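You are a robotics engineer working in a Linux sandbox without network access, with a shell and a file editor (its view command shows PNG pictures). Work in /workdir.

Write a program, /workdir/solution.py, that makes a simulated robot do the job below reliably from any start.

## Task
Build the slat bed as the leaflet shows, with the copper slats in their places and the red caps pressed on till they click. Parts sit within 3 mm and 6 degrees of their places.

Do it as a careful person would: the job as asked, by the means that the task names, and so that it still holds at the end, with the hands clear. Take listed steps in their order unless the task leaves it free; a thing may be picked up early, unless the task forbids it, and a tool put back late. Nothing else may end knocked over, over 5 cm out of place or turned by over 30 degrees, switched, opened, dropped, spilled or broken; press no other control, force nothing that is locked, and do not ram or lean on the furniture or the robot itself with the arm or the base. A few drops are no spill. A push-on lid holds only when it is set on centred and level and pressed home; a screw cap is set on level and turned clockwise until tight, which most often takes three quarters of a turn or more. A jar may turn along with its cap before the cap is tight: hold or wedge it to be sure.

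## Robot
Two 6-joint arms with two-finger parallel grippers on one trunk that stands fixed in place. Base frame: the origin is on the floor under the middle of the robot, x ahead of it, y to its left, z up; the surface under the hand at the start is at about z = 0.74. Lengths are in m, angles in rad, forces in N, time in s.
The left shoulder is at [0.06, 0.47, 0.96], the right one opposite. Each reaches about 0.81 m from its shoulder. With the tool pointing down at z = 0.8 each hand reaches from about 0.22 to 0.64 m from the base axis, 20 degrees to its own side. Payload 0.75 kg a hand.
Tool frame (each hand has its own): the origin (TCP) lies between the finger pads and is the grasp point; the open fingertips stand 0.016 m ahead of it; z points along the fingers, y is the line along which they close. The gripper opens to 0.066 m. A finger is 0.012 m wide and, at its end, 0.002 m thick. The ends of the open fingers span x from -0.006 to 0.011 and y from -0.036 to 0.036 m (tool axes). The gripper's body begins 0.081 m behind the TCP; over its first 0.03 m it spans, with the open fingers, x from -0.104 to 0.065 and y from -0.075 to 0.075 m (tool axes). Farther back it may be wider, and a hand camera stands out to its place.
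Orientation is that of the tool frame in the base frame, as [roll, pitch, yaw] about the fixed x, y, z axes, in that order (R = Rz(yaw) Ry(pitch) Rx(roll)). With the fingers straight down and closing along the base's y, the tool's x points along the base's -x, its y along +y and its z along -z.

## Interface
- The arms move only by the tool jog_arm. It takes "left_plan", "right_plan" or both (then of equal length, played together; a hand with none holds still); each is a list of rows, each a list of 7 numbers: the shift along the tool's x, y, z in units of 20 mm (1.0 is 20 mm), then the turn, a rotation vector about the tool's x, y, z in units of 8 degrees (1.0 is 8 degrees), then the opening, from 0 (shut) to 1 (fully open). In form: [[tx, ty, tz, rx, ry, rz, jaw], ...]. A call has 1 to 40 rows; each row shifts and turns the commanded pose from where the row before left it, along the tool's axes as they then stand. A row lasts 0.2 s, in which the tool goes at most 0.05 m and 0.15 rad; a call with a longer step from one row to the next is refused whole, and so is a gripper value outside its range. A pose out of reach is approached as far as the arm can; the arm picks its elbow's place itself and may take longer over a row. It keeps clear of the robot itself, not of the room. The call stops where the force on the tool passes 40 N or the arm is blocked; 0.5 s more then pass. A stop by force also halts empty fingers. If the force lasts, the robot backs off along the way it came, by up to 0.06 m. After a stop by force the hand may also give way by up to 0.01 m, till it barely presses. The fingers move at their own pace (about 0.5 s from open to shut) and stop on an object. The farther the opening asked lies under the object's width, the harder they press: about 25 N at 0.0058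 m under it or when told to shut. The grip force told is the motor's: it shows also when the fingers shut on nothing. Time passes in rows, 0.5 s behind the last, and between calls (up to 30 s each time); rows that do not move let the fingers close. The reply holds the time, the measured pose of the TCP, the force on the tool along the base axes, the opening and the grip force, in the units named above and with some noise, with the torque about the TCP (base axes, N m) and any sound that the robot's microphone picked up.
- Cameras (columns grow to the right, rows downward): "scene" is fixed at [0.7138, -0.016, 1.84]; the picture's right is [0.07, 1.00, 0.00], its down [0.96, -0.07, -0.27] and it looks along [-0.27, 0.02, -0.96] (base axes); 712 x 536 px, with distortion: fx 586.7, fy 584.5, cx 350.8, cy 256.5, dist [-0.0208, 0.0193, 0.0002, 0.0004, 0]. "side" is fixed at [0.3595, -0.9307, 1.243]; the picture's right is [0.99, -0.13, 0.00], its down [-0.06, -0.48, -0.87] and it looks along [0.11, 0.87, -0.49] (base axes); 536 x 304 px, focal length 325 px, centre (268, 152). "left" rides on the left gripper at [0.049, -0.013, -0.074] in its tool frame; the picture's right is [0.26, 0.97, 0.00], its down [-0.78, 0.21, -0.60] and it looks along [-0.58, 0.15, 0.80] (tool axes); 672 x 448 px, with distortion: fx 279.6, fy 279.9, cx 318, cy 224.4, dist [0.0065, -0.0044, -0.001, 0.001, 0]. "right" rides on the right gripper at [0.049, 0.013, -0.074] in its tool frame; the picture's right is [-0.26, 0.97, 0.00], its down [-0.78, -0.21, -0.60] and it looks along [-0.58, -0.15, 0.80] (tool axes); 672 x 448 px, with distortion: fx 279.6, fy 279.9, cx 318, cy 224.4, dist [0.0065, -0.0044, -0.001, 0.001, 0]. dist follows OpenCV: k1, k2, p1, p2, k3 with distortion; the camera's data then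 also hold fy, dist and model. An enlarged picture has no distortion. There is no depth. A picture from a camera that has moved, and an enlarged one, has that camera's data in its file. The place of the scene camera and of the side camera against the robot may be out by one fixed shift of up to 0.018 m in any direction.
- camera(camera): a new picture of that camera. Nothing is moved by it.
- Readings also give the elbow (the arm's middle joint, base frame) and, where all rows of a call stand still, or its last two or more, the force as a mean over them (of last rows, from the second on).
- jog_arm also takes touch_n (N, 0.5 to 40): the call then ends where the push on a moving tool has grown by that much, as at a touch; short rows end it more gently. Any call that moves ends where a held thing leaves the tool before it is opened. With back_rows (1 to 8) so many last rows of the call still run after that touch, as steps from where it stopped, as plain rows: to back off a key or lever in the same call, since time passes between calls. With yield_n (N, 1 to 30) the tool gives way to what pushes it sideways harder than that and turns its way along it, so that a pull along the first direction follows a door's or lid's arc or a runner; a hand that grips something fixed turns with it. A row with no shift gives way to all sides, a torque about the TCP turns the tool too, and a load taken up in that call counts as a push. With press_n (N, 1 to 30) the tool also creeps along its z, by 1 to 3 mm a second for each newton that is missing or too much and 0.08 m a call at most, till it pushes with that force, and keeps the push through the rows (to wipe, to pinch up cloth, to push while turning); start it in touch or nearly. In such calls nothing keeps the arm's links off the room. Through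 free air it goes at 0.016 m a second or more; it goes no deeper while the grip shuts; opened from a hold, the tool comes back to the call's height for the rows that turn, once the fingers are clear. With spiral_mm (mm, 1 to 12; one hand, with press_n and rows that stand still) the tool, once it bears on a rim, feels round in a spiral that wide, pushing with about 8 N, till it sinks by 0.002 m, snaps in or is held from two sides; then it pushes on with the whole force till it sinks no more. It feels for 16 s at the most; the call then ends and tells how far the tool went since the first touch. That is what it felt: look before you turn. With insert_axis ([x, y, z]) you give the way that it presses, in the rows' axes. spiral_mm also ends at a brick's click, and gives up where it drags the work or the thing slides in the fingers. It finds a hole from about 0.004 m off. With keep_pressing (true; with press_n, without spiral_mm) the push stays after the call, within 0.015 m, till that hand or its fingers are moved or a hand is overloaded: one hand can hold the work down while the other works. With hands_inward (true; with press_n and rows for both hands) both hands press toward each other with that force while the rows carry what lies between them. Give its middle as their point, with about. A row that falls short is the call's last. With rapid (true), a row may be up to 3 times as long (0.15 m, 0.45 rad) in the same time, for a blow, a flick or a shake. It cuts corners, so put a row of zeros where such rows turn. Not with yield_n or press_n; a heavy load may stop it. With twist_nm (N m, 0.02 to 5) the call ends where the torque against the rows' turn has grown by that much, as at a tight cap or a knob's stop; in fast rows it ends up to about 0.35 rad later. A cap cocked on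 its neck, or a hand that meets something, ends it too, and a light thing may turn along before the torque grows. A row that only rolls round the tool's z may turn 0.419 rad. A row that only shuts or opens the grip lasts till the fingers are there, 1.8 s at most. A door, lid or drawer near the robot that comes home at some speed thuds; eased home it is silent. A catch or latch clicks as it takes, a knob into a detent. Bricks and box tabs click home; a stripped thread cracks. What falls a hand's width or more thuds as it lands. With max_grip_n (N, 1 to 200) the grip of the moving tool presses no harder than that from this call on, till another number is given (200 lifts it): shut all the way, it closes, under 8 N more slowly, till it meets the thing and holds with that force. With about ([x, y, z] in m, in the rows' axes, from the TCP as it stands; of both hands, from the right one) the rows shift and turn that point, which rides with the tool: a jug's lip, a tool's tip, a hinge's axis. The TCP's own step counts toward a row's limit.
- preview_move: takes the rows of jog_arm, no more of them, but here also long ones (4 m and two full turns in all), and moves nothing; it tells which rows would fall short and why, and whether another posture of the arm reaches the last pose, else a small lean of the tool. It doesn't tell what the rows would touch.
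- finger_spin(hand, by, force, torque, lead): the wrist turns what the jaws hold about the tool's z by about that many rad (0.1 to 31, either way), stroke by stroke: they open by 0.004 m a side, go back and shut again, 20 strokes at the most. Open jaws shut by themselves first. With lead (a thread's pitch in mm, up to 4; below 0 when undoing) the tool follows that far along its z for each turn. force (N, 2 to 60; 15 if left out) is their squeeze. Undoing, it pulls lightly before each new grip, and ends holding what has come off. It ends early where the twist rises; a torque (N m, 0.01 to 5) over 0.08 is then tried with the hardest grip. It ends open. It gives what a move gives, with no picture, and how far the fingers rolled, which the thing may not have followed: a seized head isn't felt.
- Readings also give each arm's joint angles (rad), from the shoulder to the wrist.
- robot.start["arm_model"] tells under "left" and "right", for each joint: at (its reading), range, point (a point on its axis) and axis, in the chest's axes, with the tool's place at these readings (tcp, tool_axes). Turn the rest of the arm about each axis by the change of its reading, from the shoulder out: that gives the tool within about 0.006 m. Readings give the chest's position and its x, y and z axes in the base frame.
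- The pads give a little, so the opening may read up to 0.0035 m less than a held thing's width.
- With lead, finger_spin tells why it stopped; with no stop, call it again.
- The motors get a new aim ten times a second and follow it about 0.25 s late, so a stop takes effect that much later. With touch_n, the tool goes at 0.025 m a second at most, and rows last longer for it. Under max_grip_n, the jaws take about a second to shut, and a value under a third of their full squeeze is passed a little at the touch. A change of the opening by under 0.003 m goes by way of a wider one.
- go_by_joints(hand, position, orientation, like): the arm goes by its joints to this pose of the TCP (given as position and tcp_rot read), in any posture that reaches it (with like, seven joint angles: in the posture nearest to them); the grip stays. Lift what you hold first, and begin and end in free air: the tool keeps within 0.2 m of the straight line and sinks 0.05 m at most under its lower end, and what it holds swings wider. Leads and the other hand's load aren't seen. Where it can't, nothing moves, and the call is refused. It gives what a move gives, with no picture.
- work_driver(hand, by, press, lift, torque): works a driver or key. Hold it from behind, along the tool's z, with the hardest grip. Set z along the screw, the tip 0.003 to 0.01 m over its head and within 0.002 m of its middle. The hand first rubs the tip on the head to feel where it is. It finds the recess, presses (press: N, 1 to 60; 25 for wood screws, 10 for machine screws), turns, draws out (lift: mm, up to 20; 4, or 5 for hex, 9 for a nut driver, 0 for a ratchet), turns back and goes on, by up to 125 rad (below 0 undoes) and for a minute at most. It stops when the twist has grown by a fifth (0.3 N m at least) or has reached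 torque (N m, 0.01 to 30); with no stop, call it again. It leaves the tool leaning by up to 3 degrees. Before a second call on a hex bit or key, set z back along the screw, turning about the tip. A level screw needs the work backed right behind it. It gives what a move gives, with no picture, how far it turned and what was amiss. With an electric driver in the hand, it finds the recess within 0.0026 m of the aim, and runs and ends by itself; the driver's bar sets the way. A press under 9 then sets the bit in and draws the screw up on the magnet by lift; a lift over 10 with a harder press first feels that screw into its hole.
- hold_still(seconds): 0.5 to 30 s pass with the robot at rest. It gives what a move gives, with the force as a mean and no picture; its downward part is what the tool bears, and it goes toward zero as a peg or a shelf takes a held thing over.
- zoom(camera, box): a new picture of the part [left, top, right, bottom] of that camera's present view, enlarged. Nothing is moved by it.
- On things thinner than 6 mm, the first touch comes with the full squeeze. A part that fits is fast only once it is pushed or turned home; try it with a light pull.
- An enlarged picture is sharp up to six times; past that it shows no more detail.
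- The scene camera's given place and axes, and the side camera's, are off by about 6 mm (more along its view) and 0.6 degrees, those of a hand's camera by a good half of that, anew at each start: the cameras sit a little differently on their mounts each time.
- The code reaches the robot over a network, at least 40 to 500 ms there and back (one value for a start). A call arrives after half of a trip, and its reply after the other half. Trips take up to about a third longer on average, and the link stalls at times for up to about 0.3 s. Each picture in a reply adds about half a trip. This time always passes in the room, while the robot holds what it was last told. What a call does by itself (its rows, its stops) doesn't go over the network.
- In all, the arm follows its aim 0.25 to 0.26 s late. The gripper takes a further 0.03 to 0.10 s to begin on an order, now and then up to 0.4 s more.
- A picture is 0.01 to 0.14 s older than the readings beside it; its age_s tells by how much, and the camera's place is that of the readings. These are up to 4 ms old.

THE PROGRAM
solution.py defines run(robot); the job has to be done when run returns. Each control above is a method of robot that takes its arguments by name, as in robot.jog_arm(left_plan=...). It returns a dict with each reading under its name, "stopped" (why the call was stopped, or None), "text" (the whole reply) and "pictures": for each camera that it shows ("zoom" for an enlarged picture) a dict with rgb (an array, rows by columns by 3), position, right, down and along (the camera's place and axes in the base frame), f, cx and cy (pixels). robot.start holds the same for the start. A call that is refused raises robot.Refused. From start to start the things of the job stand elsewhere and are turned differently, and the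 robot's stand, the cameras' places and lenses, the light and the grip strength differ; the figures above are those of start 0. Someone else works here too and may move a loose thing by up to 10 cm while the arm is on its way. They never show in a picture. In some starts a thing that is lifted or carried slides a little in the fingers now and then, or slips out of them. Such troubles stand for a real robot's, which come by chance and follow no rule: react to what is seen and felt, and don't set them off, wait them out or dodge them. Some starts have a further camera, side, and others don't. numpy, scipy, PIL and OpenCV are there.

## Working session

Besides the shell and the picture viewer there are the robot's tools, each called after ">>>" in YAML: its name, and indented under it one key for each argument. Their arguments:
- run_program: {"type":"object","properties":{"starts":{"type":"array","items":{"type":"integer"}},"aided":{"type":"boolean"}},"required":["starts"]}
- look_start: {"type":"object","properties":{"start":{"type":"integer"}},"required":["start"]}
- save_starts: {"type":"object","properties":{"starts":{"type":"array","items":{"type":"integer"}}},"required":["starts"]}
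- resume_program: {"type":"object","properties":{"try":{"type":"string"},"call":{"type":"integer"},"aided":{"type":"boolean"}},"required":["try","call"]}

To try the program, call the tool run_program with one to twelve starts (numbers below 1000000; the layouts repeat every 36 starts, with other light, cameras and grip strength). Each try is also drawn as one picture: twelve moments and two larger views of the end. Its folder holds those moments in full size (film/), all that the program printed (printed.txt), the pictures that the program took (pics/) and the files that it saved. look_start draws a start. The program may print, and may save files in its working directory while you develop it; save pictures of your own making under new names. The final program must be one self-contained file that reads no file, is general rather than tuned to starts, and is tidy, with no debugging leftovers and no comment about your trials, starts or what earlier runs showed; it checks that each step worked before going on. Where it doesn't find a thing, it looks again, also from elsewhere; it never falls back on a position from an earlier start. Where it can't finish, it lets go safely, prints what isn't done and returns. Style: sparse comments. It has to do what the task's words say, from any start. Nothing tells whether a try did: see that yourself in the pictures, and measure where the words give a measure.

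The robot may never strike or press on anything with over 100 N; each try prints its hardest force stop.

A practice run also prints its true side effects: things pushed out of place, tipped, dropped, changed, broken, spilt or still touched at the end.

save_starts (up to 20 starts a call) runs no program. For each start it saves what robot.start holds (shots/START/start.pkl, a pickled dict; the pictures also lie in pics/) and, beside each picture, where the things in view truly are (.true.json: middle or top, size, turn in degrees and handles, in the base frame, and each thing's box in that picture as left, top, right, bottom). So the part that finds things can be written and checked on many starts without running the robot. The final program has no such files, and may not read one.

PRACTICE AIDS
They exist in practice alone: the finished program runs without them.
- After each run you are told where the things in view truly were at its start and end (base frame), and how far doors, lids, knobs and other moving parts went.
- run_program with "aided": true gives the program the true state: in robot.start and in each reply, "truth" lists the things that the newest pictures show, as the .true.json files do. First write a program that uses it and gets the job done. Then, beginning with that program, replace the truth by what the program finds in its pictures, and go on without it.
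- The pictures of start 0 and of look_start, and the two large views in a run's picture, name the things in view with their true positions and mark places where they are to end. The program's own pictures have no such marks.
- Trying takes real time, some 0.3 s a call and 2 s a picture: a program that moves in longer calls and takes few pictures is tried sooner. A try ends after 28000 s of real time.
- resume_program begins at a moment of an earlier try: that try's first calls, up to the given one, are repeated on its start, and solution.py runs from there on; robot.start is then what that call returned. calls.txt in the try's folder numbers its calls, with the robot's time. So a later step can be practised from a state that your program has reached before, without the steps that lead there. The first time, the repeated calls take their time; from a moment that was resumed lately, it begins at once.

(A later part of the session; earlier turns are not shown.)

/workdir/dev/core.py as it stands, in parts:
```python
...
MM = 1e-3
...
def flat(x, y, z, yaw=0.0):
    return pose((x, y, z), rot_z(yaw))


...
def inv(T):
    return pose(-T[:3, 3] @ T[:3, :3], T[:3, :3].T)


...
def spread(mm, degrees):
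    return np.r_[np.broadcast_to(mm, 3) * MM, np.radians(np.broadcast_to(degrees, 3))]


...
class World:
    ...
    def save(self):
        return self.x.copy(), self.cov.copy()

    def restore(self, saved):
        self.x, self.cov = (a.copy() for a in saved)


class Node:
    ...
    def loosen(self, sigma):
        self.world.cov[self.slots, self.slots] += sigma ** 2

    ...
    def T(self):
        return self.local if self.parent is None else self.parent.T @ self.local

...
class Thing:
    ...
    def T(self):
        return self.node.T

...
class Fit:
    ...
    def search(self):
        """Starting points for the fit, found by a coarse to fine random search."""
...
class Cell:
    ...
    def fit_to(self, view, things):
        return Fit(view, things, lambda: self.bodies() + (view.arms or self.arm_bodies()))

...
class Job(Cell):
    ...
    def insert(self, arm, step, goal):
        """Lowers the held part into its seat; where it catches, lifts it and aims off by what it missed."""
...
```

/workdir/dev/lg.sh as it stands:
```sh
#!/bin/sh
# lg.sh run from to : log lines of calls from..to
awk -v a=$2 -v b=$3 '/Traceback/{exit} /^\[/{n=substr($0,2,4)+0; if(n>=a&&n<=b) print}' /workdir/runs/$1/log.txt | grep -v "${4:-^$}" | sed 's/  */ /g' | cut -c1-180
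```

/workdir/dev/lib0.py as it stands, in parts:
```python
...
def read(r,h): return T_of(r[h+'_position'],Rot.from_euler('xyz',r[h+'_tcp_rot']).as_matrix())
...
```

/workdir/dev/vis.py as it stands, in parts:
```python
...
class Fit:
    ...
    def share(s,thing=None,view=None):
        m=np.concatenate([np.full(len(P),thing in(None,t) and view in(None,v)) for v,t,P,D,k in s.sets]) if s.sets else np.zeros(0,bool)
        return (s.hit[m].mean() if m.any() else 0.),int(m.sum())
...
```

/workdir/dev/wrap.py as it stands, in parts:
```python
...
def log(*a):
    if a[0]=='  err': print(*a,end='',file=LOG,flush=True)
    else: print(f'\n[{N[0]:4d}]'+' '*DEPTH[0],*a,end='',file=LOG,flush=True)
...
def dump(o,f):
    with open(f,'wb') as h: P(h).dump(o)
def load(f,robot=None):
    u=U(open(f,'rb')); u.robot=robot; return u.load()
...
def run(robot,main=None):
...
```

>>> run_program:
  starts: [231,232,233,234,235,236,237,238]

```text
start 231: the program ran to its end; ended at 552 s after 228 calls; force stops 0; side effects: none; picture: runs/038_start231/film.png
truly, at the start (base frame, m): slat frame middle [0.504, -0.014, 0.773], turned 175.0 degrees; slag pan middle [0.537, -0.407, 0.755], turned 0.0 degrees; slat comb middle [0.485, -0.217, 0.768], turned 0.0 degrees; slat comb middle [0.485, -0.247, 0.768], turned 0.0 degrees; steel slat middle [0.528, 0.333, 0.769], turned 4.0 degrees; steel slat middle [0.53, 0.307, 0.769], turned 4.0 degrees; copper slat middle [0.52, 0.436, 0.769], turned 4.0 degrees; steel slat middle [0.532, 0.281, 0.769], turned 4.0 degrees; copper slat middle [0.522, 0.41, 0.769], turned 4.0 degrees; copper slat middle [0.524, 0.384, 0.769], turned 4.0 degrees; steel slat middle [0.534, 0.255, 0.769], turned 4.0 degrees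; copper slat middle [0.526, 0.359, 0.769], turned 4.0 degrees; steel slat middle [0.536, 0.229, 0.769], turned 4.0 degrees; steel slat middle [0.538, 0.203, 0.769], turned 4.0 degrees; fence middle [0.485, -0.29, 0.763], turned 0.0 degrees; fence middle [0.485, -0.335, 0.763], turned 0.0 degrees
truly, at the end (base frame, m): slat frame middle [0.408, 0.028, 0.773], turned 176.0 degrees; slag pan middle [0.408, 0.028, 0.757], turned 176.0 degrees; slat comb middle [0.485, -0.217, 0.768], turned 0.0 degrees; slat comb middle [0.485, -0.247, 0.768], turned 0.0 degrees; steel slat middle [0.528, 0.333, 0.769], turned 4.0 degrees; steel slat middle [0.53, 0.307, 0.769], turned 4.0 degrees; copper slat middle [0.52, 0.436, 0.769], turned 4.0 degrees; steel slat middle [0.532, 0.281, 0.769], turned 4.0 degrees; copper slat middle [0.522, 0.41, 0.769], turned 4.0 degrees; copper slat middle [0.524, 0.384, 0.769], turned 4.0 degrees; steel slat middle [0.534, 0.255, 0.769], turned 4.0 degrees; copper slat middle [0.526, 0.359, 0.769], turned 4.0 degrees; steel slat middle [0.536, 0.229, 0.769], turned 4.0 degrees; steel slat middle [0.538, 0.203, 0.769], turned 4.0 degrees; fence middle [0.413, 0.104, 0.808], turned -4.0 degrees; fence middle [0.402, -0.048, 0.808], turned -4.0 degrees
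INJECT pan -75
conf pan at0 0.40 best other 0.67 @-80
[90] T: the pan has been moved
conf pan at0 0.84 best other 0.84 @8
INJECT fence -44
[127] T: the right hand cannot reach [ 0.6 -0.3  0.8]
conf fence at0 0.86 best other 0.85 @-8
INJECT fence 22
conf fence at0 0.71 best other 0.80 @16
calls 228 sim 552s real 640s todo 0

start 232: the program ran to its end; ended at 494 s after 223 calls; force stops 0; side effects: none; picture: runs/038_start232/film.png
truly, at the start (base frame, m): slat frame middle [0.47, 0.06, 0.773], turned 16.0 degrees; slag pan middle [0.537, -0.357, 0.755], turned 0.0 degrees; slat comb middle [0.485, -0.167, 0.768], turned 0.0 degrees; slat comb middle [0.485, -0.197, 0.768], turned 0.0 degrees; steel slat middle [0.467, 0.376, 0.769], turned 9.0 degrees; steel slat middle [0.471, 0.351, 0.769], turned 9.0 degrees; copper slat middle [0.451, 0.479, 0.769], turned 9.0 degrees; steel slat middle [0.475, 0.325, 0.769], turned 9.0 degrees; copper slat middle [0.455, 0.454, 0.769], turned 9.0 degrees; copper slat middle [0.459, 0.428, 0.769], turned 9.0 degrees; steel slat middle [0.478, 0.299, 0.769], turned 9.0 degrees; copper slat middle [0.463, 0.402, 0.769], turned 9.0 degrees; steel slat middle [0.482, 0.274, 0.769], turned 9.0 degrees; steel slat middle [0.486, 0.248, 0.769], turned 9.0 degrees; fence middle [0.485, -0.24, 0.763], turned 0.0 degrees; fence middle [0.485, -0.285, 0.763], turned 0.0 degrees
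truly, at the end (base frame, m): slat frame middle [0.424, -0.004, 0.773], turned 15.0 degrees; slag pan middle [0.425, -0.003, 0.757], turned 14.0 degrees; slat comb middle [0.485, -0.167, 0.768], turned 0.0 degrees; slat comb middle [0.485, -0.197, 0.768], turned 0.0 degrees; steel slat middle [0.467, 0.376, 0.769], turned 9.0 degrees; steel slat middle [0.471, 0.351, 0.769], turned 9.0 degrees; copper slat middle [0.451, 0.479, 0.769], turned 9.0 degrees; steel slat middle [0.475, 0.325, 0.769], turned 9.0 degrees; copper slat middle [0.455, 0.454, 0.769], turned 9.0 degrees; copper slat middle [0.459, 0.428, 0.769], turned 9.0 degrees; steel slat middle [0.478, 0.299, 0.769], turned 9.0 degrees; copper slat middle [0.463, 0.402, 0.769], turned 9.0 degrees; steel slat middle [0.482, 0.274, 0.769], turned 9.0 degrees; steel slat middle [0.486, 0.248, 0.769], turned 9.0 degrees; fence middle [0.405, 0.071, 0.808], turned 14.0 degrees; fence middle [0.444, -0.077, 0.808], turned 14.0 degrees
INJECT pan -59
conf pan at0 0.40 best other 0.69 @-56
[87] T: the pan has been moved
[98] T: no way to take a pan to its place
conf pan at0 0.71 best other 0.71 @8
INJECT fence 23
conf fence at0 0.68 best other 0.73 @16
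INJECT fence 14
conf fence at0 0.75 best other 0.82 @8
calls 223 sim 494s real 624s todo 0

start 233: the program ran to its end; ended at 462 s after 176 calls; force stops 0; side effects: none; picture: runs/038_start233/film.png
truly, at the start (base frame, m): slat frame middle [0.489, 0.002, 0.773], turned -90.0 degrees; slag pan middle [0.487, -0.407, 0.755], turned 0.0 degrees; slat comb middle [0.435, -0.217, 0.768], turned 0.0 degrees; slat comb middle [0.435, -0.247, 0.768], turned 0.0 degrees; steel slat middle [0.411, 0.333, 0.769], turned -5.0 degrees; steel slat middle [0.408, 0.307, 0.769], turned -5.0 degrees; copper slat middle [0.42, 0.436, 0.769], turned -5.0 degrees; steel slat middle [0.406, 0.281, 0.769], turned -5.0 degrees; copper slat middle [0.418, 0.411, 0.769], turned -5.0 degrees; copper slat middle [0.415, 0.385, 0.769], turned -5.0 degrees; steel slat middle [0.404, 0.255, 0.769], turned -5.0 degrees; copper slat middle [0.413, 0.359, 0.769], turned -5.0 degrees; steel slat middle [0.402, 0.229, 0.769], turned -5.0 degrees; steel slat middle [0.399, 0.203, 0.769], turned -5.0 degrees; fence middle [0.435, -0.29, 0.763], turned 0.0 degrees; fence middle [0.435, -0.335, 0.763], turned 0.0 degrees
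truly, at the end (base frame, m): slat frame middle [0.379, 0.003, 0.773], turned -90.0 degrees; slag pan middle [0.378, 0.003, 0.757], turned 90.0 degrees; slat comb middle [0.435, -0.217, 0.768], turned 0.0 degrees; slat comb middle [0.435, -0.247, 0.768], turned 0.0 degrees; steel slat middle [0.411, 0.333, 0.769], turned -5.0 degrees; steel slat middle [0.408, 0.307, 0.769], turned -5.0 degrees; copper slat middle [0.42, 0.436, 0.769], turned -5.0 degrees; steel slat middle [0.406, 0.281, 0.769], turned -5.0 degrees; copper slat middle [0.418, 0.411, 0.769], turned -5.0 degrees; copper slat middle [0.415, 0.385, 0.769], turned -5.0 degrees; steel slat middle [0.404, 0.255, 0.769], turned -5.0 degrees; copper slat middle [0.413, 0.359, 0.769], turned -5.0 degrees; steel slat middle [0.402, 0.229, 0.769], turned -5.0 degrees; steel slat middle [0.399, 0.203, 0.769], turned -5.0 degrees; fence middle [0.303, 0.003, 0.808], turned 90.0 degrees; fence middle [0.455, 0.002, 0.808], turned -90.0 degrees
INJECT pan 17
conf pan at0 0.69 best other 0.78 @8
INJECT fence 52
conf fence at0 0.65 best other 0.84 @48
[108] T: the fence has been moved
conf fence at0 0.84 best other 0.85 @-8
INJECT fence 19
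conf fence at0 0.78 best other 0.86 @8
calls 176 sim 462s real 575s todo 0

start 234: the program ran to its end; ended at 936 s after 404 calls; force stops 0; side effects: none; picture: runs/038_start234/film.png
truly, at the start (base frame, m): slat frame middle [0.487, -0.104, 0.773], turned -86.0 degrees; slag pan middle [0.487, -0.507, 0.755], turned 0.0 degrees; slat comb middle [0.435, -0.317, 0.768], turned 0.0 degrees; slat comb middle [0.435, -0.347, 0.768], turned 0.0 degrees; steel slat middle [0.429, 0.235, 0.769], turned -7.0 degrees; steel slat middle [0.425, 0.209, 0.769], turned -7.0 degrees; copper slat middle [0.442, 0.338, 0.769], turned -7.0 degrees; steel slat middle [0.422, 0.183, 0.769], turned -7.0 degrees; copper slat middle [0.439, 0.312, 0.769], turned -7.0 degrees; copper slat middle [0.435, 0.286, 0.769], turned -7.0 degrees; steel slat middle [0.419, 0.157, 0.769], turned -7.0 degrees; copper slat middle [0.432, 0.261, 0.769], turned -7.0 degrees; steel slat middle [0.415, 0.132, 0.769], turned -7.0 degrees; steel slat middle [0.412, 0.106, 0.769], turned -7.0 degrees; fence middle [0.435, -0.39, 0.763], turned 0.0 degrees; fence middle [0.435, -0.435, 0.763], turned 0.0 degrees
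truly, at the end (base frame, m): slat frame middle [0.487, -0.104, 0.773], turned -86.0 degrees; slag pan middle [0.486, -0.103, 0.757], turned 94.0 degrees; slat comb middle [0.435, -0.317, 0.768], turned 0.0 degrees; slat comb middle [0.435, -0.347, 0.768], turned 0.0 degrees; steel slat middle [0.429, 0.235, 0.769], turned -7.0 degrees; steel slat middle [0.425, 0.209, 0.769], turned -7.0 degrees; copper slat middle [0.442, 0.338, 0.769], turned -7.0 degrees; steel slat middle [0.422, 0.183, 0.769], turned -7.0 degrees; copper slat middle [0.439, 0.312, 0.769], turned -7.0 degrees; copper slat middle [0.435, 0.286, 0.769], turned -7.0 degrees; steel slat middle [0.419, 0.157, 0.769], turned -7.0 degrees; copper slat middle [0.432, 0.261, 0.769], turned -7.0 degrees; steel slat middle [0.415, 0.132, 0.769], turned -7.0 degrees; steel slat middle [0.412, 0.106, 0.769], turned -7.0 degrees; fence middle [0.564, -0.099, 0.808], turned -86.0 degrees; fence middle [0.412, -0.109, 0.808], turned 94.0 degrees
INJECT pan 53
conf pan at0 0.66 best other 0.69 @48
[97] T: lost sight of the pan
[113] T: lost sight of the pan
conf pan at0 0.74 best other 0.74 @-8
[159] T: the pan does not sit right
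[201] T: the pan does not sit right
INJECT fence 24
conf fence at0 0.84 best other 0.87 @24
INJECT fence -39
conf fence at0 0.82 best other 0.88 @-8
[352] T: the fence does not go in
calls 404 sim 936s real 979s todo 0

start 235: the program ran to its end; ended at 625 s after 250 calls; force stops 0; side effects: none; picture: runs/038_start235/film.png
truly, at the start (base frame, m): slat frame middle [0.552, -0.062, 0.773], turned -7.0 degrees; slag pan middle [0.61, -0.449, 0.755], turned 1.0 degrees; slat comb middle [0.555, -0.259, 0.768], turned 1.0 degrees; slat comb middle [0.556, -0.289, 0.768], turned 1.0 degrees; steel slat middle [0.495, 0.282, 0.769], turned -1.0 degrees; steel slat middle [0.495, 0.256, 0.769], turned -1.0 degrees; copper slat middle [0.497, 0.386, 0.769], turned -1.0 degrees; steel slat middle [0.495, 0.23, 0.769], turned -1.0 degrees; copper slat middle [0.496, 0.36, 0.769], turned -1.0 degrees; copper slat middle [0.496, 0.334, 0.769], turned -1.0 degrees; steel slat middle [0.495, 0.204, 0.769], turned -1.0 degrees; copper slat middle [0.496, 0.308, 0.769], turned -1.0 degrees; steel slat middle [0.494, 0.179, 0.769], turned -1.0 degrees; steel slat middle [0.494, 0.153, 0.769], turned -1.0 degrees; fence middle [0.556, -0.332, 0.763], turned 1.0 degrees; fence middle [0.557, -0.377, 0.763], turned 1.0 degrees
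truly, at the end (base frame, m): slat frame middle [0.432, -0.093, 0.773], turned -7.0 degrees; slag pan middle [0.432, -0.093, 0.757], turned -8.0 degrees; slat comb middle [0.555, -0.259, 0.768], turned 1.0 degrees; slat comb middle [0.556, -0.29, 0.768], turned 1.0 degrees; steel slat middle [0.495, 0.282, 0.769], turned -1.0 degrees; steel slat middle [0.495, 0.256, 0.769], turned -1.0 degrees; copper slat middle [0.497, 0.386, 0.769], turned -1.0 degrees; steel slat middle [0.495, 0.23, 0.769], turned -1.0 degrees; copper slat middle [0.496, 0.36, 0.769], turned -1.0 degrees; copper slat middle [0.496, 0.334, 0.769], turned -1.0 degrees; steel slat middle [0.495, 0.204, 0.769], turned -1.0 degrees; copper slat middle [0.496, 0.308, 0.769], turned -1.0 degrees; steel slat middle [0.494, 0.179, 0.769], turned -1.0 degrees; steel slat middle [0.494, 0.153, 0.769], turned -1.0 degrees; fence middle [0.442, -0.018, 0.808], turned 173.0 degrees; fence middle [0.423, -0.168, 0.808], turned -7.0 degrees
INJECT pan 19
conf pan at0 0.71 best other 0.75 @16
[87] T: stopped in row 19 (right hand): the held thing left the tool; the commanded pose is now th
[102] T: no way to take a pan to its place
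conf pan at0 0.79 best other 0.72 @-32
INJECT fence -75
conf fence at0 0.74 best other 0.85 @-80
[140] T: the fence has been moved
conf fence at0 0.84 best other 0.84 @8
[157] T: stopped in row 10 (right hand): the held thing left the tool; the commanded pose is now th
conf fence at0 0.87 best other 0.87 @8
INJECT fence 59
conf fence at0 0.62 best other 0.76 @56
[200] T: the fence has been moved
conf fence at0 0.81 best other 0.80 @8
calls 250 sim 625s real 715s todo 0

start 236: the program ran to its end; ended at 704 s after 237 calls; force stops 0; side effects: none; picture: runs/038_start236/film.png
truly, at the start (base frame, m): slat frame middle [0.514, 0.034, 0.773], turned -89.0 degrees; slag pan middle [0.537, -0.357, 0.755], turned 0.0 degrees; slat comb middle [0.485, -0.167, 0.768], turned 0.0 degrees; slat comb middle [0.485, -0.197, 0.768], turned 0.0 degrees; steel slat middle [0.539, 0.374, 0.769], turned -8.0 degrees; steel slat middle [0.535, 0.348, 0.769], turned -8.0 degrees; copper slat middle [0.554, 0.477, 0.769], turned -8.0 degrees; steel slat middle [0.531, 0.322, 0.769], turned -8.0 degrees; copper slat middle [0.55, 0.451, 0.769], turned -8.0 degrees; copper slat middle [0.546, 0.425, 0.769], turned -8.0 degrees; steel slat middle [0.527, 0.296, 0.769], turned -8.0 degrees; copper slat middle [0.542, 0.399, 0.769], turned -8.0 degrees; steel slat middle [0.524, 0.271, 0.769], turned -8.0 degrees; steel slat middle [0.52, 0.245, 0.769], turned -8.0 degrees; fence middle [0.485, -0.24, 0.763], turned 0.0 degrees; fence middle [0.485, -0.285, 0.763], turned 0.0 degrees
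truly, at the end (base frame, m): slat frame middle [0.363, 0.054, 0.773], turned -89.0 degrees; slag pan middle [0.363, 0.054, 0.757], turned -89.0 degrees; slat comb middle [0.485, -0.167, 0.768], turned 0.0 degrees; slat comb middle [0.485, -0.197, 0.768], turned 0.0 degrees; steel slat middle [0.539, 0.374, 0.769], turned -8.0 degrees; steel slat middle [0.535, 0.348, 0.769], turned -8.0 degrees; copper slat middle [0.554, 0.477, 0.769], turned -8.0 degrees; steel slat middle [0.531, 0.322, 0.769], turned -8.0 degrees; copper slat middle [0.55, 0.451, 0.769], turned -8.0 degrees; copper slat middle [0.546, 0.425, 0.769], turned -8.0 degrees; steel slat middle [0.527, 0.296, 0.769], turned -8.0 degrees; copper slat middle [0.542, 0.399, 0.769], turned -8.0 degrees; steel slat middle [0.524, 0.271, 0.769], turned -8.0 degrees; steel slat middle [0.52, 0.245, 0.769], turned -8.0 degrees; fence middle [0.439, 0.056, 0.808], turned -89.0 degrees; fence middle [0.287, 0.052, 0.808], turned 91.0 degrees
INJECT pan 52
conf pan at0 0.39 best other 0.71 @48
[85] T: the pan has been moved
[100] T: the fingers missed the pan
[112] T: the fingers missed the pan
conf pan at0 0.79 best other 0.80 @8
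INJECT fence -44
[147] T: the right hand cannot reach [ 0.5 -0.2  0.8]
conf fence at0 0.63 best other 0.80 @-40
[164] T: the fence has been moved
conf fence at0 0.86 best other 0.86 @8
INJECT fence 7
conf fence at0 0.86 best other 0.86 @8
calls 237 sim 704s real 737s todo 0

start 237: the program ran to its end; ended at 665 s after 241 calls; force stops 0; side effects: none; picture: runs/038_start237/film.png
truly, at the start (base frame, m): slat frame middle [0.481, 0.002, 0.773], turned -28.0 degrees; slag pan middle [0.537, -0.407, 0.755], turned 0.0 degrees; slat comb middle [0.485, -0.217, 0.768], turned 0.0 degrees; slat comb middle [0.485, -0.247, 0.768], turned 0.0 degrees; steel slat middle [0.476, 0.333, 0.769], turned 4.0 degrees; steel slat middle [0.477, 0.307, 0.769], turned 4.0 degrees; copper slat middle [0.469, 0.437, 0.769], turned 4.0 degrees; steel slat middle [0.479, 0.281, 0.769], turned 4.0 degrees; copper slat middle [0.471, 0.411, 0.769], turned 4.0 degrees; copper slat middle [0.473, 0.385, 0.769], turned 4.0 degrees; steel slat middle [0.481, 0.255, 0.769], turned 4.0 degrees; copper slat middle [0.474, 0.359, 0.769], turned 4.0 degrees; steel slat middle [0.482, 0.229, 0.769], turned 4.0 degrees; steel slat middle [0.484, 0.203, 0.769], turned 4.0 degrees; fence middle [0.485, -0.29, 0.763], turned 0.0 degrees; fence middle [0.485, -0.335, 0.763], turned 0.0 degrees
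truly, at the end (base frame, m): slat frame middle [0.404, 0.057, 0.773], turned -26.0 degrees; slag pan middle [0.404, 0.056, 0.757], turned 154.0 degrees; slat comb middle [0.485, -0.217, 0.768], turned 0.0 degrees; slat comb middle [0.485, -0.247, 0.768], turned 0.0 degrees; steel slat middle [0.476, 0.333, 0.769], turned 4.0 degrees; steel slat middle [0.477, 0.307, 0.769], turned 4.0 degrees; copper slat middle [0.469, 0.437, 0.769], turned 4.0 degrees; steel slat middle [0.479, 0.281, 0.769], turned 4.0 degrees; copper slat middle [0.471, 0.411, 0.769], turned 4.0 degrees; copper slat middle [0.473, 0.385, 0.769], turned 4.0 degrees; steel slat middle [0.481, 0.255, 0.769], turned 4.0 degrees; copper slat middle [0.474, 0.359, 0.769], turned 4.0 degrees; steel slat middle [0.482, 0.229, 0.769], turned 4.0 degrees; steel slat middle [0.484, 0.203, 0.769], turned 4.0 degrees; fence middle [0.438, 0.125, 0.808], turned -26.0 degrees; fence middle [0.371, -0.011, 0.808], turned -26.0 degrees
[72] T: left hand out of reach, approached as far as the arm can: row 1 (row 1: the arm can't take
INJECT pan -18
conf pan at0 0.68 best other 0.70 @-72
[153] T: the pan does not sit right
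INJECT fence -18
conf fence at0 0.70 best other 0.79 @-24
INJECT fence -16
conf fence at0 0.67 best other 0.71 @-32
calls 241 sim 665s real 718s todo 0

start 238: the program ran to its end; ended at 1316 s after 743 calls; force stops 0; side effects: none; picture: runs/038_start238/film.png
truly, at the start (base frame, m): slat frame middle [0.541, -0.09, 0.773], turned 167.0 degrees; slag pan middle [0.602, -0.46, 0.755], turned 1.0 degrees; slat comb middle [0.546, -0.271, 0.768], turned 1.0 degrees; slat comb middle [0.547, -0.301, 0.768], turned 1.0 degrees; steel slat middle [0.515, 0.28, 0.769], turned -14.0 degrees; steel slat middle [0.508, 0.255, 0.769], turned -14.0 degrees; copper slat middle [0.54, 0.381, 0.769], turned -14.0 degrees; steel slat middle [0.502, 0.23, 0.769], turned -14.0 degrees; copper slat middle [0.534, 0.356, 0.769], turned -14.0 degrees; copper slat middle [0.527, 0.33, 0.769], turned -14.0 degrees; steel slat middle [0.496, 0.204, 0.769], turned -14.0 degrees; copper slat middle [0.521, 0.305, 0.769], turned -14.0 degrees; steel slat middle [0.489, 0.179, 0.769], turned -14.0 degrees; steel slat middle [0.483, 0.154, 0.769], turned -14.0 degrees; fence middle [0.547, -0.344, 0.763], turned 1.0 degrees; fence middle [0.548, -0.389, 0.763], turned 1.0 degrees
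truly, at the end (base frame, m): slat frame middle [0.441, -0.102, 0.773], turned 166.0 degrees; slag pan middle [0.441, -0.1, 0.757], turned -13.0 degrees; slat comb middle [0.546, -0.271, 0.768], turned 1.0 degrees; slat comb middle [0.547, -0.301, 0.768], turned 1.0 degrees; steel slat middle [0.515, 0.28, 0.769], turned -14.0 degrees; steel slat middle [0.508, 0.255, 0.769], turned -14.0 degrees; copper slat middle [0.54, 0.381, 0.769], turned -14.0 degrees; steel slat middle [0.502, 0.23, 0.769], turned -14.0 degrees; copper slat middle [0.534, 0.356, 0.769], turned -14.0 degrees; copper slat middle [0.527, 0.33, 0.769], turned -14.0 degrees; steel slat middle [0.496, 0.204, 0.769], turned -14.0 degrees; copper slat middle [0.521, 0.305, 0.769], turned -14.0 degrees; steel slat middle [0.489, 0.179, 0.769], turned -14.0 degrees; steel slat middle [0.483, 0.154, 0.769], turned -14.0 degrees; fence middle [0.459, -0.028, 0.808], turned -14.0 degrees; fence middle [0.423, -0.176, 0.808], turned 166.0 degrees
INJECT pan -58
[76] T: the right hand cannot reach [ 0.7 -0.4  0.8]
conf pan at0 0.77 best other 0.77 @-8
INJECT fence 58
conf fence at0 0.72 best other 0.81 @56
[154] T: the right hand cannot reach [ 0.5 -0.   0.9]
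[160] T: no way to take a fence to its place
conf fence at0 0.79 best other 0.83 @24
INJECT fence -78
conf fence at0 0.76 best other 0.77 @40
[309] T: the fence does not go in
[430] T: the fence does not go in
[546] T: the fence does not go in
[557] T: the fence is not where it was
[569] T: the fence is not where it was
[688] T: the fence does not go in
calls 743 sim 1316s real 1448s todo 0
```

```bash
cd /workdir; for r in 232:86:112 235:86:116 236:84:126; do IFS=: read s a b <<EOF
$r
EOF
echo "== $s"; sh dev/lg.sh 038_start$s $a $b '\. \|miss\|watch\|route' | cut -c1-170; done
```

```text
== 232
[ 87] RATINGS pan 43 49 53 58 67 69 69 69 60 60 48 46 44 40 38 37 35 34 32 31 21 21 18 15 13 10 11
[ 87] TROUBLE the pan has been moved 
[ 87] recover
[ 94] hunt pan
[ 98] -> hunt (True, '(542.9 -357.7 739.8 | ypr 0.2 -0.2 0.3)', False)
[ 98] fit pan
[ 98] TROUBLE no way to take a pan to its place 
[ 98] recover
[ 100] hunt pan
[ 104] -> hunt (True, '(543.7 -355.9 745.3 | ypr -0.3 1.3 0.8)', False)
[ 104] fit pan
[ 104] take right pan (0.0 0.0 0.0 | -0.0 t0.8) 
[ 104] poise right pan (3.0 -35.5 21.5 | 180.0 t0.8)
[ 106] fit 0106_115 right f280 pan:0.75/153 z2=4 d [ 0.3 0.4 -0.3] (544.0 -355.5 745.0 | -0.0 t1.3) 0.3s
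[ 106] grasp right pan (0.0 0.0 0.0 | -0.0 t0.8) 
[ 108] confirm right pan
[ 110] RATINGS pan 35 35 39 40 40 41 43 45 46 48 49 55 70 70 71 65 62 60 47 42 39 32 26 28 27 27 28
[ 110] fit 0110_116 right f280 pan:0.51/102 z2=5 d [-0.4 -0.4 0.1] (543.6 -355.9 745.1 | 0.0 t1.2) 0.1s
[ 110] insert right pan (0.0 0.0 6.9 | -0.0 t0.0)
[ 112] inspect right pan
== 235
[ 87] TROUBLE stopped in row 19 (right hand): the held thing left the tool; the commanded pose is now the measured one 
[ 87] recover
[ 95] hunt pan
[ 102] -> hunt (True, '(560.4 -250.4 791.7 | ypr 2.1 -8.4 133.1)', False)
[ 102] fit pan
[ 102] TROUBLE no way to take a pan to its place 
[ 102] recover
[ 107] hunt pan
[ 111] -> hunt (True, '(594.5 -321.3 782.6 | ypr -0.7 0.8 9.5)', False)
[ 111] fit pan
[ 111] take right pan (0.0 0.0 0.0 | -0.0 t4.0) 
[ 111] poise right pan (3.0 37.2 18.4 | -180.0 t4.0)
[ 113] grasp right pan (0.0 0.0 0.0 | -0.0 t4.0) 
[ 115] confirm right pan
== 236
[ 85] RATINGS pan 36 42 38 51 51 51 37 38 37 36 36 36 37 38 38 38 43 50 51 70 70 62 65 27 24 23 25
[ 85] TROUBLE the pan has been moved 
[ 85] recover
[ 92] hunt pan
[ 96] -> hunt (True, '(537.6 -361.3 743.3 | ypr -0.5 0.0 1.1)', False)
[ 96] fit pan
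[ 96] take right pan (0.0 0.0 0.0 | 0.0 t1.1) 
[ 96] poise right pan (1.2 36.2 21.8 | -179.8 t10.1)
[ 98] fit 0098_114 right f280 pan:0.78/180 z2=1 d [0.1 0.2 0.2] (537.6 -361.2 743.5 | -0.4 t0.9) 0.2s
[ 98] grasp right pan (0.0 0.0 0.0 | 0.0 t1.1) 
[ 100] recover
[ 104] hunt pan
[ 108] fit 0108_116 scene f2150 pan:0.76/239 z2=4 d [0.1 0.1 0.8] (483.0 -372.4 743.9 | 179.1 t1.1) 0.0s
[ 108] -> hunt (True, '(482.9 -372.5 743.2 | ypr 179.2 0.8 -0.0)', False)
[ 108] fit pan
[ 108] take right pan (0.0 0.0 0.0 | 180.0 t0.0) 
[ 108] poise right pan (-4.7 35.8 21.3 | -0.0 t10.0)
[ 110] fit 0110_118 right f280 pan:0.80/156 z2=1 d [-0.4 0.2 0.4] (482.5 -372.3 743.6 | 179.2 t0.4) 0.1s
[ 110] grasp right pan (0.0 0.0 0.0 | 180.0 t0.0) 
[ 112] recover
[ 116] hunt pan
[ 120] -> hunt (True, '(483.4 -374.4 743.3 | ypr -0.3 0.1 1.2)', False)
[ 120] fit pan
[ 120] take right pan (0.0 0.0 0.0 | -0.0 t1.2) 
[ 120] poise right pan (4.7 -35.4 22.0 | 179.8 t10.1)
[ 122] fit 0122_122 right f280 pan:0.80/158 z2=1 d [-0.1 0.6 0.2] (483.3 -373.8 743.6 | -0.2 t1.2) 0.1s
[ 122] grasp right pan (0.0 0.0 0.0 | -0.0 t1.2) 
[ 124] confirm right pan
[ 126] RATINGS pan 38 42 49 58 61 63 63 57 57 60 62 69 78 79 79 66 59 56 55 53 51 47 38 32 26 25 29
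[ 126] insert right pan (0.0 0.0 6.9 | -0.0 t0.0)
```

```bash
cd /workdir; sh dev/lg.sh 038_start236 108 113 'route' | cut -c1-150; ls runs/038_start231; cat > dev/t70.py <<'EOF'
"""offline: statistics for confirm"""
import sys,re,glob,copy; sys.path.insert(0,'/workdir/dev')
import wrap; from wrap import *
from multiprocessing import Pool
def cases(run):
    for d in sorted(glob.glob(f'/workdir/runs/{run}_start*')):
        L=open(d+'/log.txt').read().split('\n'); P=open(d+'/printed.txt').read().split('\n')
        truths=[]; pend=0
        for l in P:
            if l.startswith('INJECT'): pend=int(l.split()[-1])
            elif l.startswith('conf'): truths.append(pend); pend=0
            elif ' T: ' in l: pend=0
        k=0
        for i,l in enumerate(L):
            if 'RATINGS' in l:
                R=np.array(l.split('RATINGS')[1].split()[1:],int)/100; tags=[re.search(r'fit (\S+)',x).group(1) for x in L[i+1:i+3]]
                moved='has been moved' in L[i+3]
                R[13]+=.1; det=np.arange(-104,105,8)[R.argmax()] if moved else 0
                yield d,tags,truths[k],det; k+=1
def loadv(d,tags):
    job,v0,things,png=load(f'{d}/f/{tags[0]}.pkl'); job2,v1,_,png1=load(f'{d}/f/{tags[1]}.pkl')
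    v1.node=job.lenses['scene']
    for v,p in ((v0,png),(v1,png1)):
        v.rgb=cv2.imdecode(np.frombuffer(p,'u1'),1); v.log=cv2.GaussianBlur(np.log(v.rgb.astype('f4')+12),(0,0),0.7); v.maps={}
    return job,[v0,v1],things[0]
def one(c):
    d,tags,truth,det=c; job,views,part=loadv(d,tags)
    part.node.nominal=part.T@flat(-det*MM,0,0)@inv(part.T)@part.node.nominal
    sh=copy.copy(part.shape); run=abs(np.diff(sh.edges,axis=1)[:,0]); sh.edges=sh.edges[run[:,0]<0.7*np.linalg.norm(run,axis=1)]
    ends=Thing('ends',sh,part.node); before=job.world.save(); out=[]
    shifted={s:part.T@flat(s*MM,0,0)@inv(part.T)@part.node.nominal for s in range(-104,105,8)}
    for s,part.node.nominal in shifted.items():
        part.node.loosen(spread((2.5,3,.5),(.5,.3,1.5)))
        fits=[job.fit_to(v,[ends,part]) for v in views]
        out.append([[f.share[ends],f.count[ends],f.share[part],f.count[part],(f.T-part.T)[:3,3]@part.T[:3,0]*1e3+s] for f in fits])
        job.world.restore(before)
    return d[-3:],part.name,truth,np.array(out)
if __name__=='__main__':
    C=[c for r in sys.argv[1:] for c in cases(r)]
    with Pool(8) as p: R=p.map(one,C)
    pickle.dump(R,open('/tmp/conf.pkl','wb')); print(len(R))
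EOF
nproc; time python dev/t70.py 038
cat > dev/t71.py <<'EOF'
import pickle,numpy as np
R=pickle.load(open('/tmp/conf.pkl','rb')); S=np.arange(-104,105,8)
for d,name,truth,o in R:
    e=(o[:,:,0]*o[:,:,1]).sum(1)/(o[:,:,1].sum(1)+10); p=(o[:,:,2]*o[:,:,3]).sum(1)/(o[:,:,3].sum(1)+1)
    line=f'{d} {name:5} true{truth:4d} n0 {o[13,0,1]:3.0f} {o[13,1,1]:3.0f}'
    for v in (e,p,(e+p)/2,(e+2*p)/3):
        far=abs(S)>8; k=np.flatnonzero(far)[v[far].argmax()]
        line+=f' | {v[13]:.2f} {v[k]-v[13]:+.2f}@{S[k]:4d}'
    print(line)
EOF
python dev/t71.py
```

```text
[ 108] fit 0108_116 scene f2150 pan:0.76/239 z2=4 d [0.1 0.1 0.8] (483.0 -372.4 743.9 | 179.1 t1.1) 0.0s
[ 108] fit 0108_117 right f280 pan:0.88/206 z2=0 d [ 0. -0. 0.1] (483.0 -372.5 743.2 | 179.2 t0.7) 0.0s
[ 108] -> hunt (True, '(482.9 -372.5 743.2 | ypr 179.2 0.8 -0.0)', False)
[ 108] fit pan
[ 108] take right pan (0.0 0.0 0.0 | 180.0 t0.0) 
[ 108] poise right pan (-4.7 35.8 21.3 | -0.0 t10.0)
[ 109] . jog r n8 F[1.1 0.3 2.4] o66.0 err [ 0.8 0.2 -0. ]
[ 110] fit 0110_118 right f280 pan:0.80/156 z2=1 d [-0.4 0.2 0.4] (482.5 -372.3 743.6 | 179.2 t0.4) 0.1s
[ 110] grasp right pan (0.0 0.0 0.0 | 180.0 t0.0) 
[ 111] . jog r n15 F[-1.3 -0.3 2.4] o21.2 err [ 0.2 -1.8 0.2]
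[ 111] miss [ 0.1 -1.8 0.4] [1.8 0.4]
[ 112] . jog r n4 F[-0.5 -2. 5.8] o6.4 
[ 112] TROUBLE the fingers missed the pan 
[ 112] recover
[ 113] . jog r n4 F[-1.2 -0.5 0.4] o13.3 
calls.pkl
calls.txt
core_used.py
end.pkl
f
film
film.png
hunt_0100.pkl
hunt_0135.pkl
log.txt
moves.pkl
pics
printed.txt
solution.py
2
35
231 pan   true -75 n0   0  57 | 0.04 +0.67@ -64 | 0.40 +0.31@ -88 | 0.22 +0.48@ -88 | 0.28 +0.43@ -88
231 pan   true   0 n0   4  25 | 0.71 -0.12@ -16 | 0.81 -0.07@  16 | 0.76 -0.11@ -16 | 0.78 -0.11@ -16
231 fence true   0 n0   4  10 | 0.49 -0.11@ -64 | 0.86 -0.04@  16 | 0.68 -0.11@ -72 | 0.74 -0.11@ -24
231 fence true  22 n0   1  11 | 0.15 +0.26@  32 | 0.70 +0.09@  16 | 0.43 +0.17@  24 | 0.52 +0.14@  24
232 pan   true -59 n0   0  67 | 0.02 +0.70@ -64 | 0.39 +0.30@ -64 | 0.20 +0.50@ -64 | 0.26 +0.43@ -64
232 pan   true   0 n0   0  53 | 0.72 -0.00@ -16 | 0.70 +0.00@ -16 | 0.71 -0.00@ -16 | 0.71 -0.00@ -16
232 fence true  23 n0   0   8 | 0.10 +0.24@  32 | 0.68 +0.04@  16 | 0.39 +0.14@  16 | 0.49 +0.11@  16
232 fence true  14 n0   0  12 | 0.20 +0.27@  16 | 0.75 +0.07@  16 | 0.47 +0.17@  16 | 0.56 +0.14@  16
233 pan   true  17 n0   0   3 | 0.11 +0.46@ -88 | 0.73 +0.04@  16 | 0.42 +0.15@ -88 | 0.52 +0.07@  32
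233 fence true  52 n0   0  10 | 0.40 -0.00@ -16 | 0.63 +0.21@  48 | 0.52 +0.06@  56 | 0.56 +0.11@  56
233 fence true   0 n0   0  10 | 0.40 +0.02@ -16 | 0.84 -0.00@ -16 | 0.62 +0.01@ -16 | 0.69 +0.00@ -16
233 fence true  19 n0   0   7 | 0.17 +0.22@ -40 | 0.79 +0.06@  16 | 0.48 +0.12@  16 | 0.58 +0.10@  16
234 pan   true  53 n0   0   7 | 0.06 +0.62@  56 | 0.65 +0.05@  64 | 0.36 +0.33@  64 | 0.46 +0.24@  64
234 pan   true   0 n0   0   5 | 0.32 +0.02@  16 | 0.75 -0.01@ -16 | 0.54 -0.00@  16 | 0.61 -0.01@ -16
234 fence true  24 n0   0   3 | 0.14 +0.27@  48 | 0.84 +0.02@  32 | 0.49 +0.13@  48 | 0.61 +0.08@  48
234 fence true -39 n0   0   6 | 0.15 +0.20@ -16 | 0.81 +0.06@ -16 | 0.48 +0.13@ -16 | 0.59 +0.10@ -16
235 pan   true  19 n0   3   9 | 0.17 +0.33@ -88 | 0.71 +0.04@  16 | 0.44 +0.15@  16 | 0.53 +0.11@  16
235 pan   true   0 n0   2  15 | 0.59 +0.06@ -88 | 0.78 -0.06@ -32 | 0.68 -0.03@ -88 | 0.71 -0.06@ -88
235 fence true -75 n0   0   7 | 0.13 +0.19@ -88 | 0.74 +0.11@ -80 | 0.44 +0.14@ -80 | 0.54 +0.13@ -80
235 fence true   0 n0   0   7 | 0.34 -0.17@ -24 | 0.84 -0.02@  16 | 0.59 -0.11@  24 | 0.67 -0.09@  24
235 fence true   0 n0   0   4 | 0.24 -0.02@  56 | 0.87 -0.02@  16 | 0.55 -0.03@  16 | 0.66 -0.03@  16
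235 fence true  59 n0   0   7 | 0.13 +0.23@  56 | 0.62 +0.14@  56 | 0.37 +0.18@  56 | 0.45 +0.17@  56
235 fence true   0 n0   0   7 | 0.34 -0.11@ -16 | 0.80 -0.03@  16 | 0.57 -0.07@ -16 | 0.65 -0.06@ -16
236 pan   true  52 n0   0  38 | 0.01 +0.63@  48 | 0.38 +0.32@  56 | 0.19 +0.48@  48 | 0.25 +0.43@  48
236 pan   true   0 n0   0  45 | 0.73 -0.03@  16 | 0.79 -0.07@ -16 | 0.76 -0.07@  16 | 0.77 -0.09@  16
236 fence true   0 n0   0  12 | 0.15 +0.29@ -32 | 0.65 +0.15@ -40 | 0.40 +0.22@ -40 | 0.48 +0.20@ -40
236 fence true   0 n0   0   7 | 0.36 -0.08@ -80 | 0.85 -0.05@ -16 | 0.61 -0.08@ -24 | 0.69 -0.07@ -24
236 fence true   7 n0   0  11 | 0.44 +0.02@  16 | 0.86 +0.00@  16 | 0.65 +0.01@  16 | 0.72 +0.01@  16
237 pan   true -18 n0   8   8 | 0.28 +0.02@ -16 | 0.67 +0.03@ -72 | 0.47 +0.02@ -16 | 0.54 +0.02@ -16
237 fence true -18 n0  10   0 | 0.16 +0.24@ -16 | 0.72 +0.09@ -24 | 0.44 +0.16@ -24 | 0.53 +0.14@ -24
237 fence true -16 n0   2   0 | 0.03 +0.27@ -16 | 0.68 +0.04@ -16 | 0.35 +0.16@ -16 | 0.46 +0.12@ -16
238 pan   true   0 n0   0   0 | 0.00 +0.03@  88 | 0.77 -0.01@  16 | 0.39 -0.00@  16 | 0.52 -0.01@  16
238 fence true  58 n0   0   4 | 0.16 +0.34@  56 | 0.70 +0.10@  56 | 0.43 +0.22@  56 | 0.52 +0.18@  56
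238 fence true   0 n0   0   0 | 0.00 +0.33@ -72 | 0.81 +0.01@  24 | 0.41 +0.12@ -80 | 0.54 +0.08@  32
238 fence true -78 n0   0   0 | 0.00 +0.20@  56 | 0.76 +0.01@  40 | 0.38 +0.09@  56 | 0.51 +0.06@  56
real	1m14.105s
user	2m11.724s
sys	0m1.547s
```

```bash
cd /workdir; sh dev/lg.sh 038_start236 143 176 '\. \|miss\|watch\|route\|RATI' | cut -c1-150; echo; sh dev/lg.sh 038_start238 545 575 '\. \|miss\|watch\|route\|RATI' | cut -c1-150; grep -n -B2 -A28 "^def righted\|^def holds" src/c_arm.py | head -90; grep -n "^CRUISE" src/*
```

```text
[ 143] fit 0143_129 left f718 pan:0.74/311 fr:0.78/449 z2=1 d [-0.7 -0.7 -0.7] (363.4 51.1 746.4 | -88.9 t0.2) 0.2s
[ 144] fit 0144_130 right f280 pan:0.82/158 fr:0.84/311 z2=6 d [0.8 0.8 0.5] (364.2 51.9 746.9 | -88.9 t0.3) 0.2s
[ 144] -> inspect (-0.6 0.2 7.1 | -0.1 t0.3) doubt 0.26
[ 144] fit fence
[ 144] take right fence (0.0 0.0 0.0 | 180.0 t0.0) 
[ 144] poise right fence (2.0 0.0 34.3 | -0.0 t28.0)
[ 147] grasp right fence (0.0 0.0 0.0 | 180.0 t0.0) 
[ 147] TROUBLE the right hand cannot reach [ 0.5 -0.2 0.8] 
[ 147] recover
[ 152] hunt fence
[ 158] -> hunt (True, '(528.0 -243.4 744.3 | ypr -0.1 0.1 -0.2)', False)
[ 158] fit fence
[ 158] take right fence (0.0 0.0 0.0 | 0.0 t0.2) 
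[ 158] poise right fence (-25.6 -0.1 33.9 | 179.9 t20.0)
[ 160] fit 0160_136 right f280 fence:0.72/201 z2=1 d [0.4 0.3 0.1] (528.4 -243.1 744.4 | -0.2 t0.1) 0.1s
[ 160] grasp right fence (0.0 0.0 0.0 | 0.0 t0.2) 
[ 162] confirm right fence
[ 164] TROUBLE the fence has been moved 
[ 164] recover
[ 171] hunt fence

[ 545] fit 0545_543 scene f2053 fence:0.49/131 fr:0.80/255 fe:0.91/210 z2=0 d [ 0.4 -0.1 0.7] (430.3 -177.2 800.9 | -13.7 t3.9) 0.2s
[ 545] -> inspect (1.9 -75.6 59.7 | -0.0 t3.0) doubt 0.33
[ 546] TROUBLE the fence does not go in 
[ 546] recover
[ 551] fit fence
[ 553] take left fence (0.0 0.0 0.0 | 0.0 t0.0) 
[ 553] poise left fence (53.0 0.0 31.5 | 180.0 t0.0)
[ 557] TROUBLE the fence is not where it was 
[ 557] recover
[ 561] put fence (632.3 -388.4 744.7 | 1.3 t0.0)
[ 563] fit fence
[ 565] take left fence (0.0 0.0 0.0 | 0.0 t0.0) 
[ 565] poise left fence (53.0 0.0 31.5 | 180.0 t0.0)
[ 569] TROUBLE the fence is not where it was 
[ 569] recover
[ 575] fit fence
280-
281-
282:def holds(arm, kind, T, choice):
283-    """Those of the grips that an arm can reach, and lift from, on a part at a pose."""
284-    out = []
285-    for turn in range(kind.turns):
286-        at = T @ flat(0, 0, 0, 2 * np.pi * turn / kind.turns)
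287-        for grip in choice:
288-            tool = at @ grip.T
289-            q = arm.solve(tool, 0.02) if tool[2, 2] < -0.5 else None
290-            if q is not None and all(arm.solve(P, 0.02) is not None for P in (raised(tool, 0.05), backed(tool, 0.035))):
291-                out.append(Hold(grip.cost + strain(q) + 6 * tool[2, 1] ** 2, grip, at, tool, q))
292-    return out
293-
294-
295-@functools.lru_cache(None)
296-def grips_agree(first, second, turn):
297-    """Whether two hands have room on one part."""
298-    A, B = first.T, flat(0, 0, 0, np.pi * turn) @ second.T
299-    if abs(A[0, 3] - B[0, 3]) < 0.04 or (A[0, 3] - B[0, 3]) * (A[0, 2] - B[0, 2]) >= 0:
300-        return False
301-    return all(gap(gripper(backed(A, i), first.wide), gripper(backed(B, j), 0.03), 0.015) >= 0.015
302-               for i, j in ((0, 0), (0, 0.04), (0.04, 0)))
src/a_geometry.py:21:CRUISE = TABLE + 0.108          # nothing that travels hangs lower than this
```

```bash
cd /workdir; sed -n 1,30p src/a_geometry.py; sed -n 135,152p src/a_geometry.py; grep -n -A12 "def righted" src/*.py
```

```text
"""Builds the slat bed of the leaflet with both arms.

Things are located by fitting their edges to the camera pictures. One Kalman filter holds their
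places together with the errors of the cameras and arms, so each picture also calibrates the robot.
"""
import contextlib
import functools
import itertools
import re
from collections import Counter, namedtuple

import cv2
import numpy as np
from scipy.spatial import ConvexHull
from scipy.spatial.transform import Rotation

cv2.setNumThreads(1)

MM = 1e-3
TABLE = 0.74
CRUISE = TABLE + 0.108          # nothing that travels hangs lower than this
COPPER_SLOTS = (3, 5, 6, 8)
PITCH = 26
FULL_OPENING = 0.066


class Trouble(Exception):
    """A step did not work out."""


    """Points along line segments, with their directions, segment numbers and spacings."""
    first, run = edges[:, 0], edges[:, 1] - edges[:, 0]
    length = np.linalg.norm(run, axis=1)
    count = np.maximum(1, (length / step).astype(int))
    k = np.repeat(np.arange(len(edges)), count)
    share = (np.arange(len(k)) - np.repeat(np.cumsum(count) - count, count) + 0.5) / count[k]
    return first[k] + run[k] * share[:, None], (run / length[:, None])[k], k, (length / count)[k]


class Shape:
    """Edges to be seen, and convex solids that hide things or collide."""

    def __init__(self):
        self.edges, self.hulls, self.posts = [], [], []
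        self.usual = 0.66       # share of the edges that a right fit mostly finds

    def line(self, points, closed=False):
        points = np.array(points, float) * MM
src/a_geometry.py:95:def righted(T):
src/a_geometry.py-96-    """The pose with some of a slight sideways lean taken out, as closing fingers do."""
src/a_geometry.py-97-    lean = np.arctan2(T[2, 1], T[2, 2])
src/a_geometry.py-98-    return T @ pose(R=rot_x(-np.clip(lean, -0.07, 0.07))) if abs(lean) < 0.35 else T
src/a_geometry.py-99-
src/a_geometry.py-100-
src/a_geometry.py-101-def pointing(heading, lean):
src/a_geometry.py-102-    """Tool axes for fingers that point down and lean toward a heading."""
src/a_geometry.py-103-    return rot_z(heading) @ rot_y(np.pi - lean)
src/a_geometry.py-104-
src/a_geometry.py-105-
src/a_geometry.py-106-def nearness(T):
src/a_geometry.py-107-    return lambda other: np.linalg.norm(other[:3, 3] - T[:3, 3])
```

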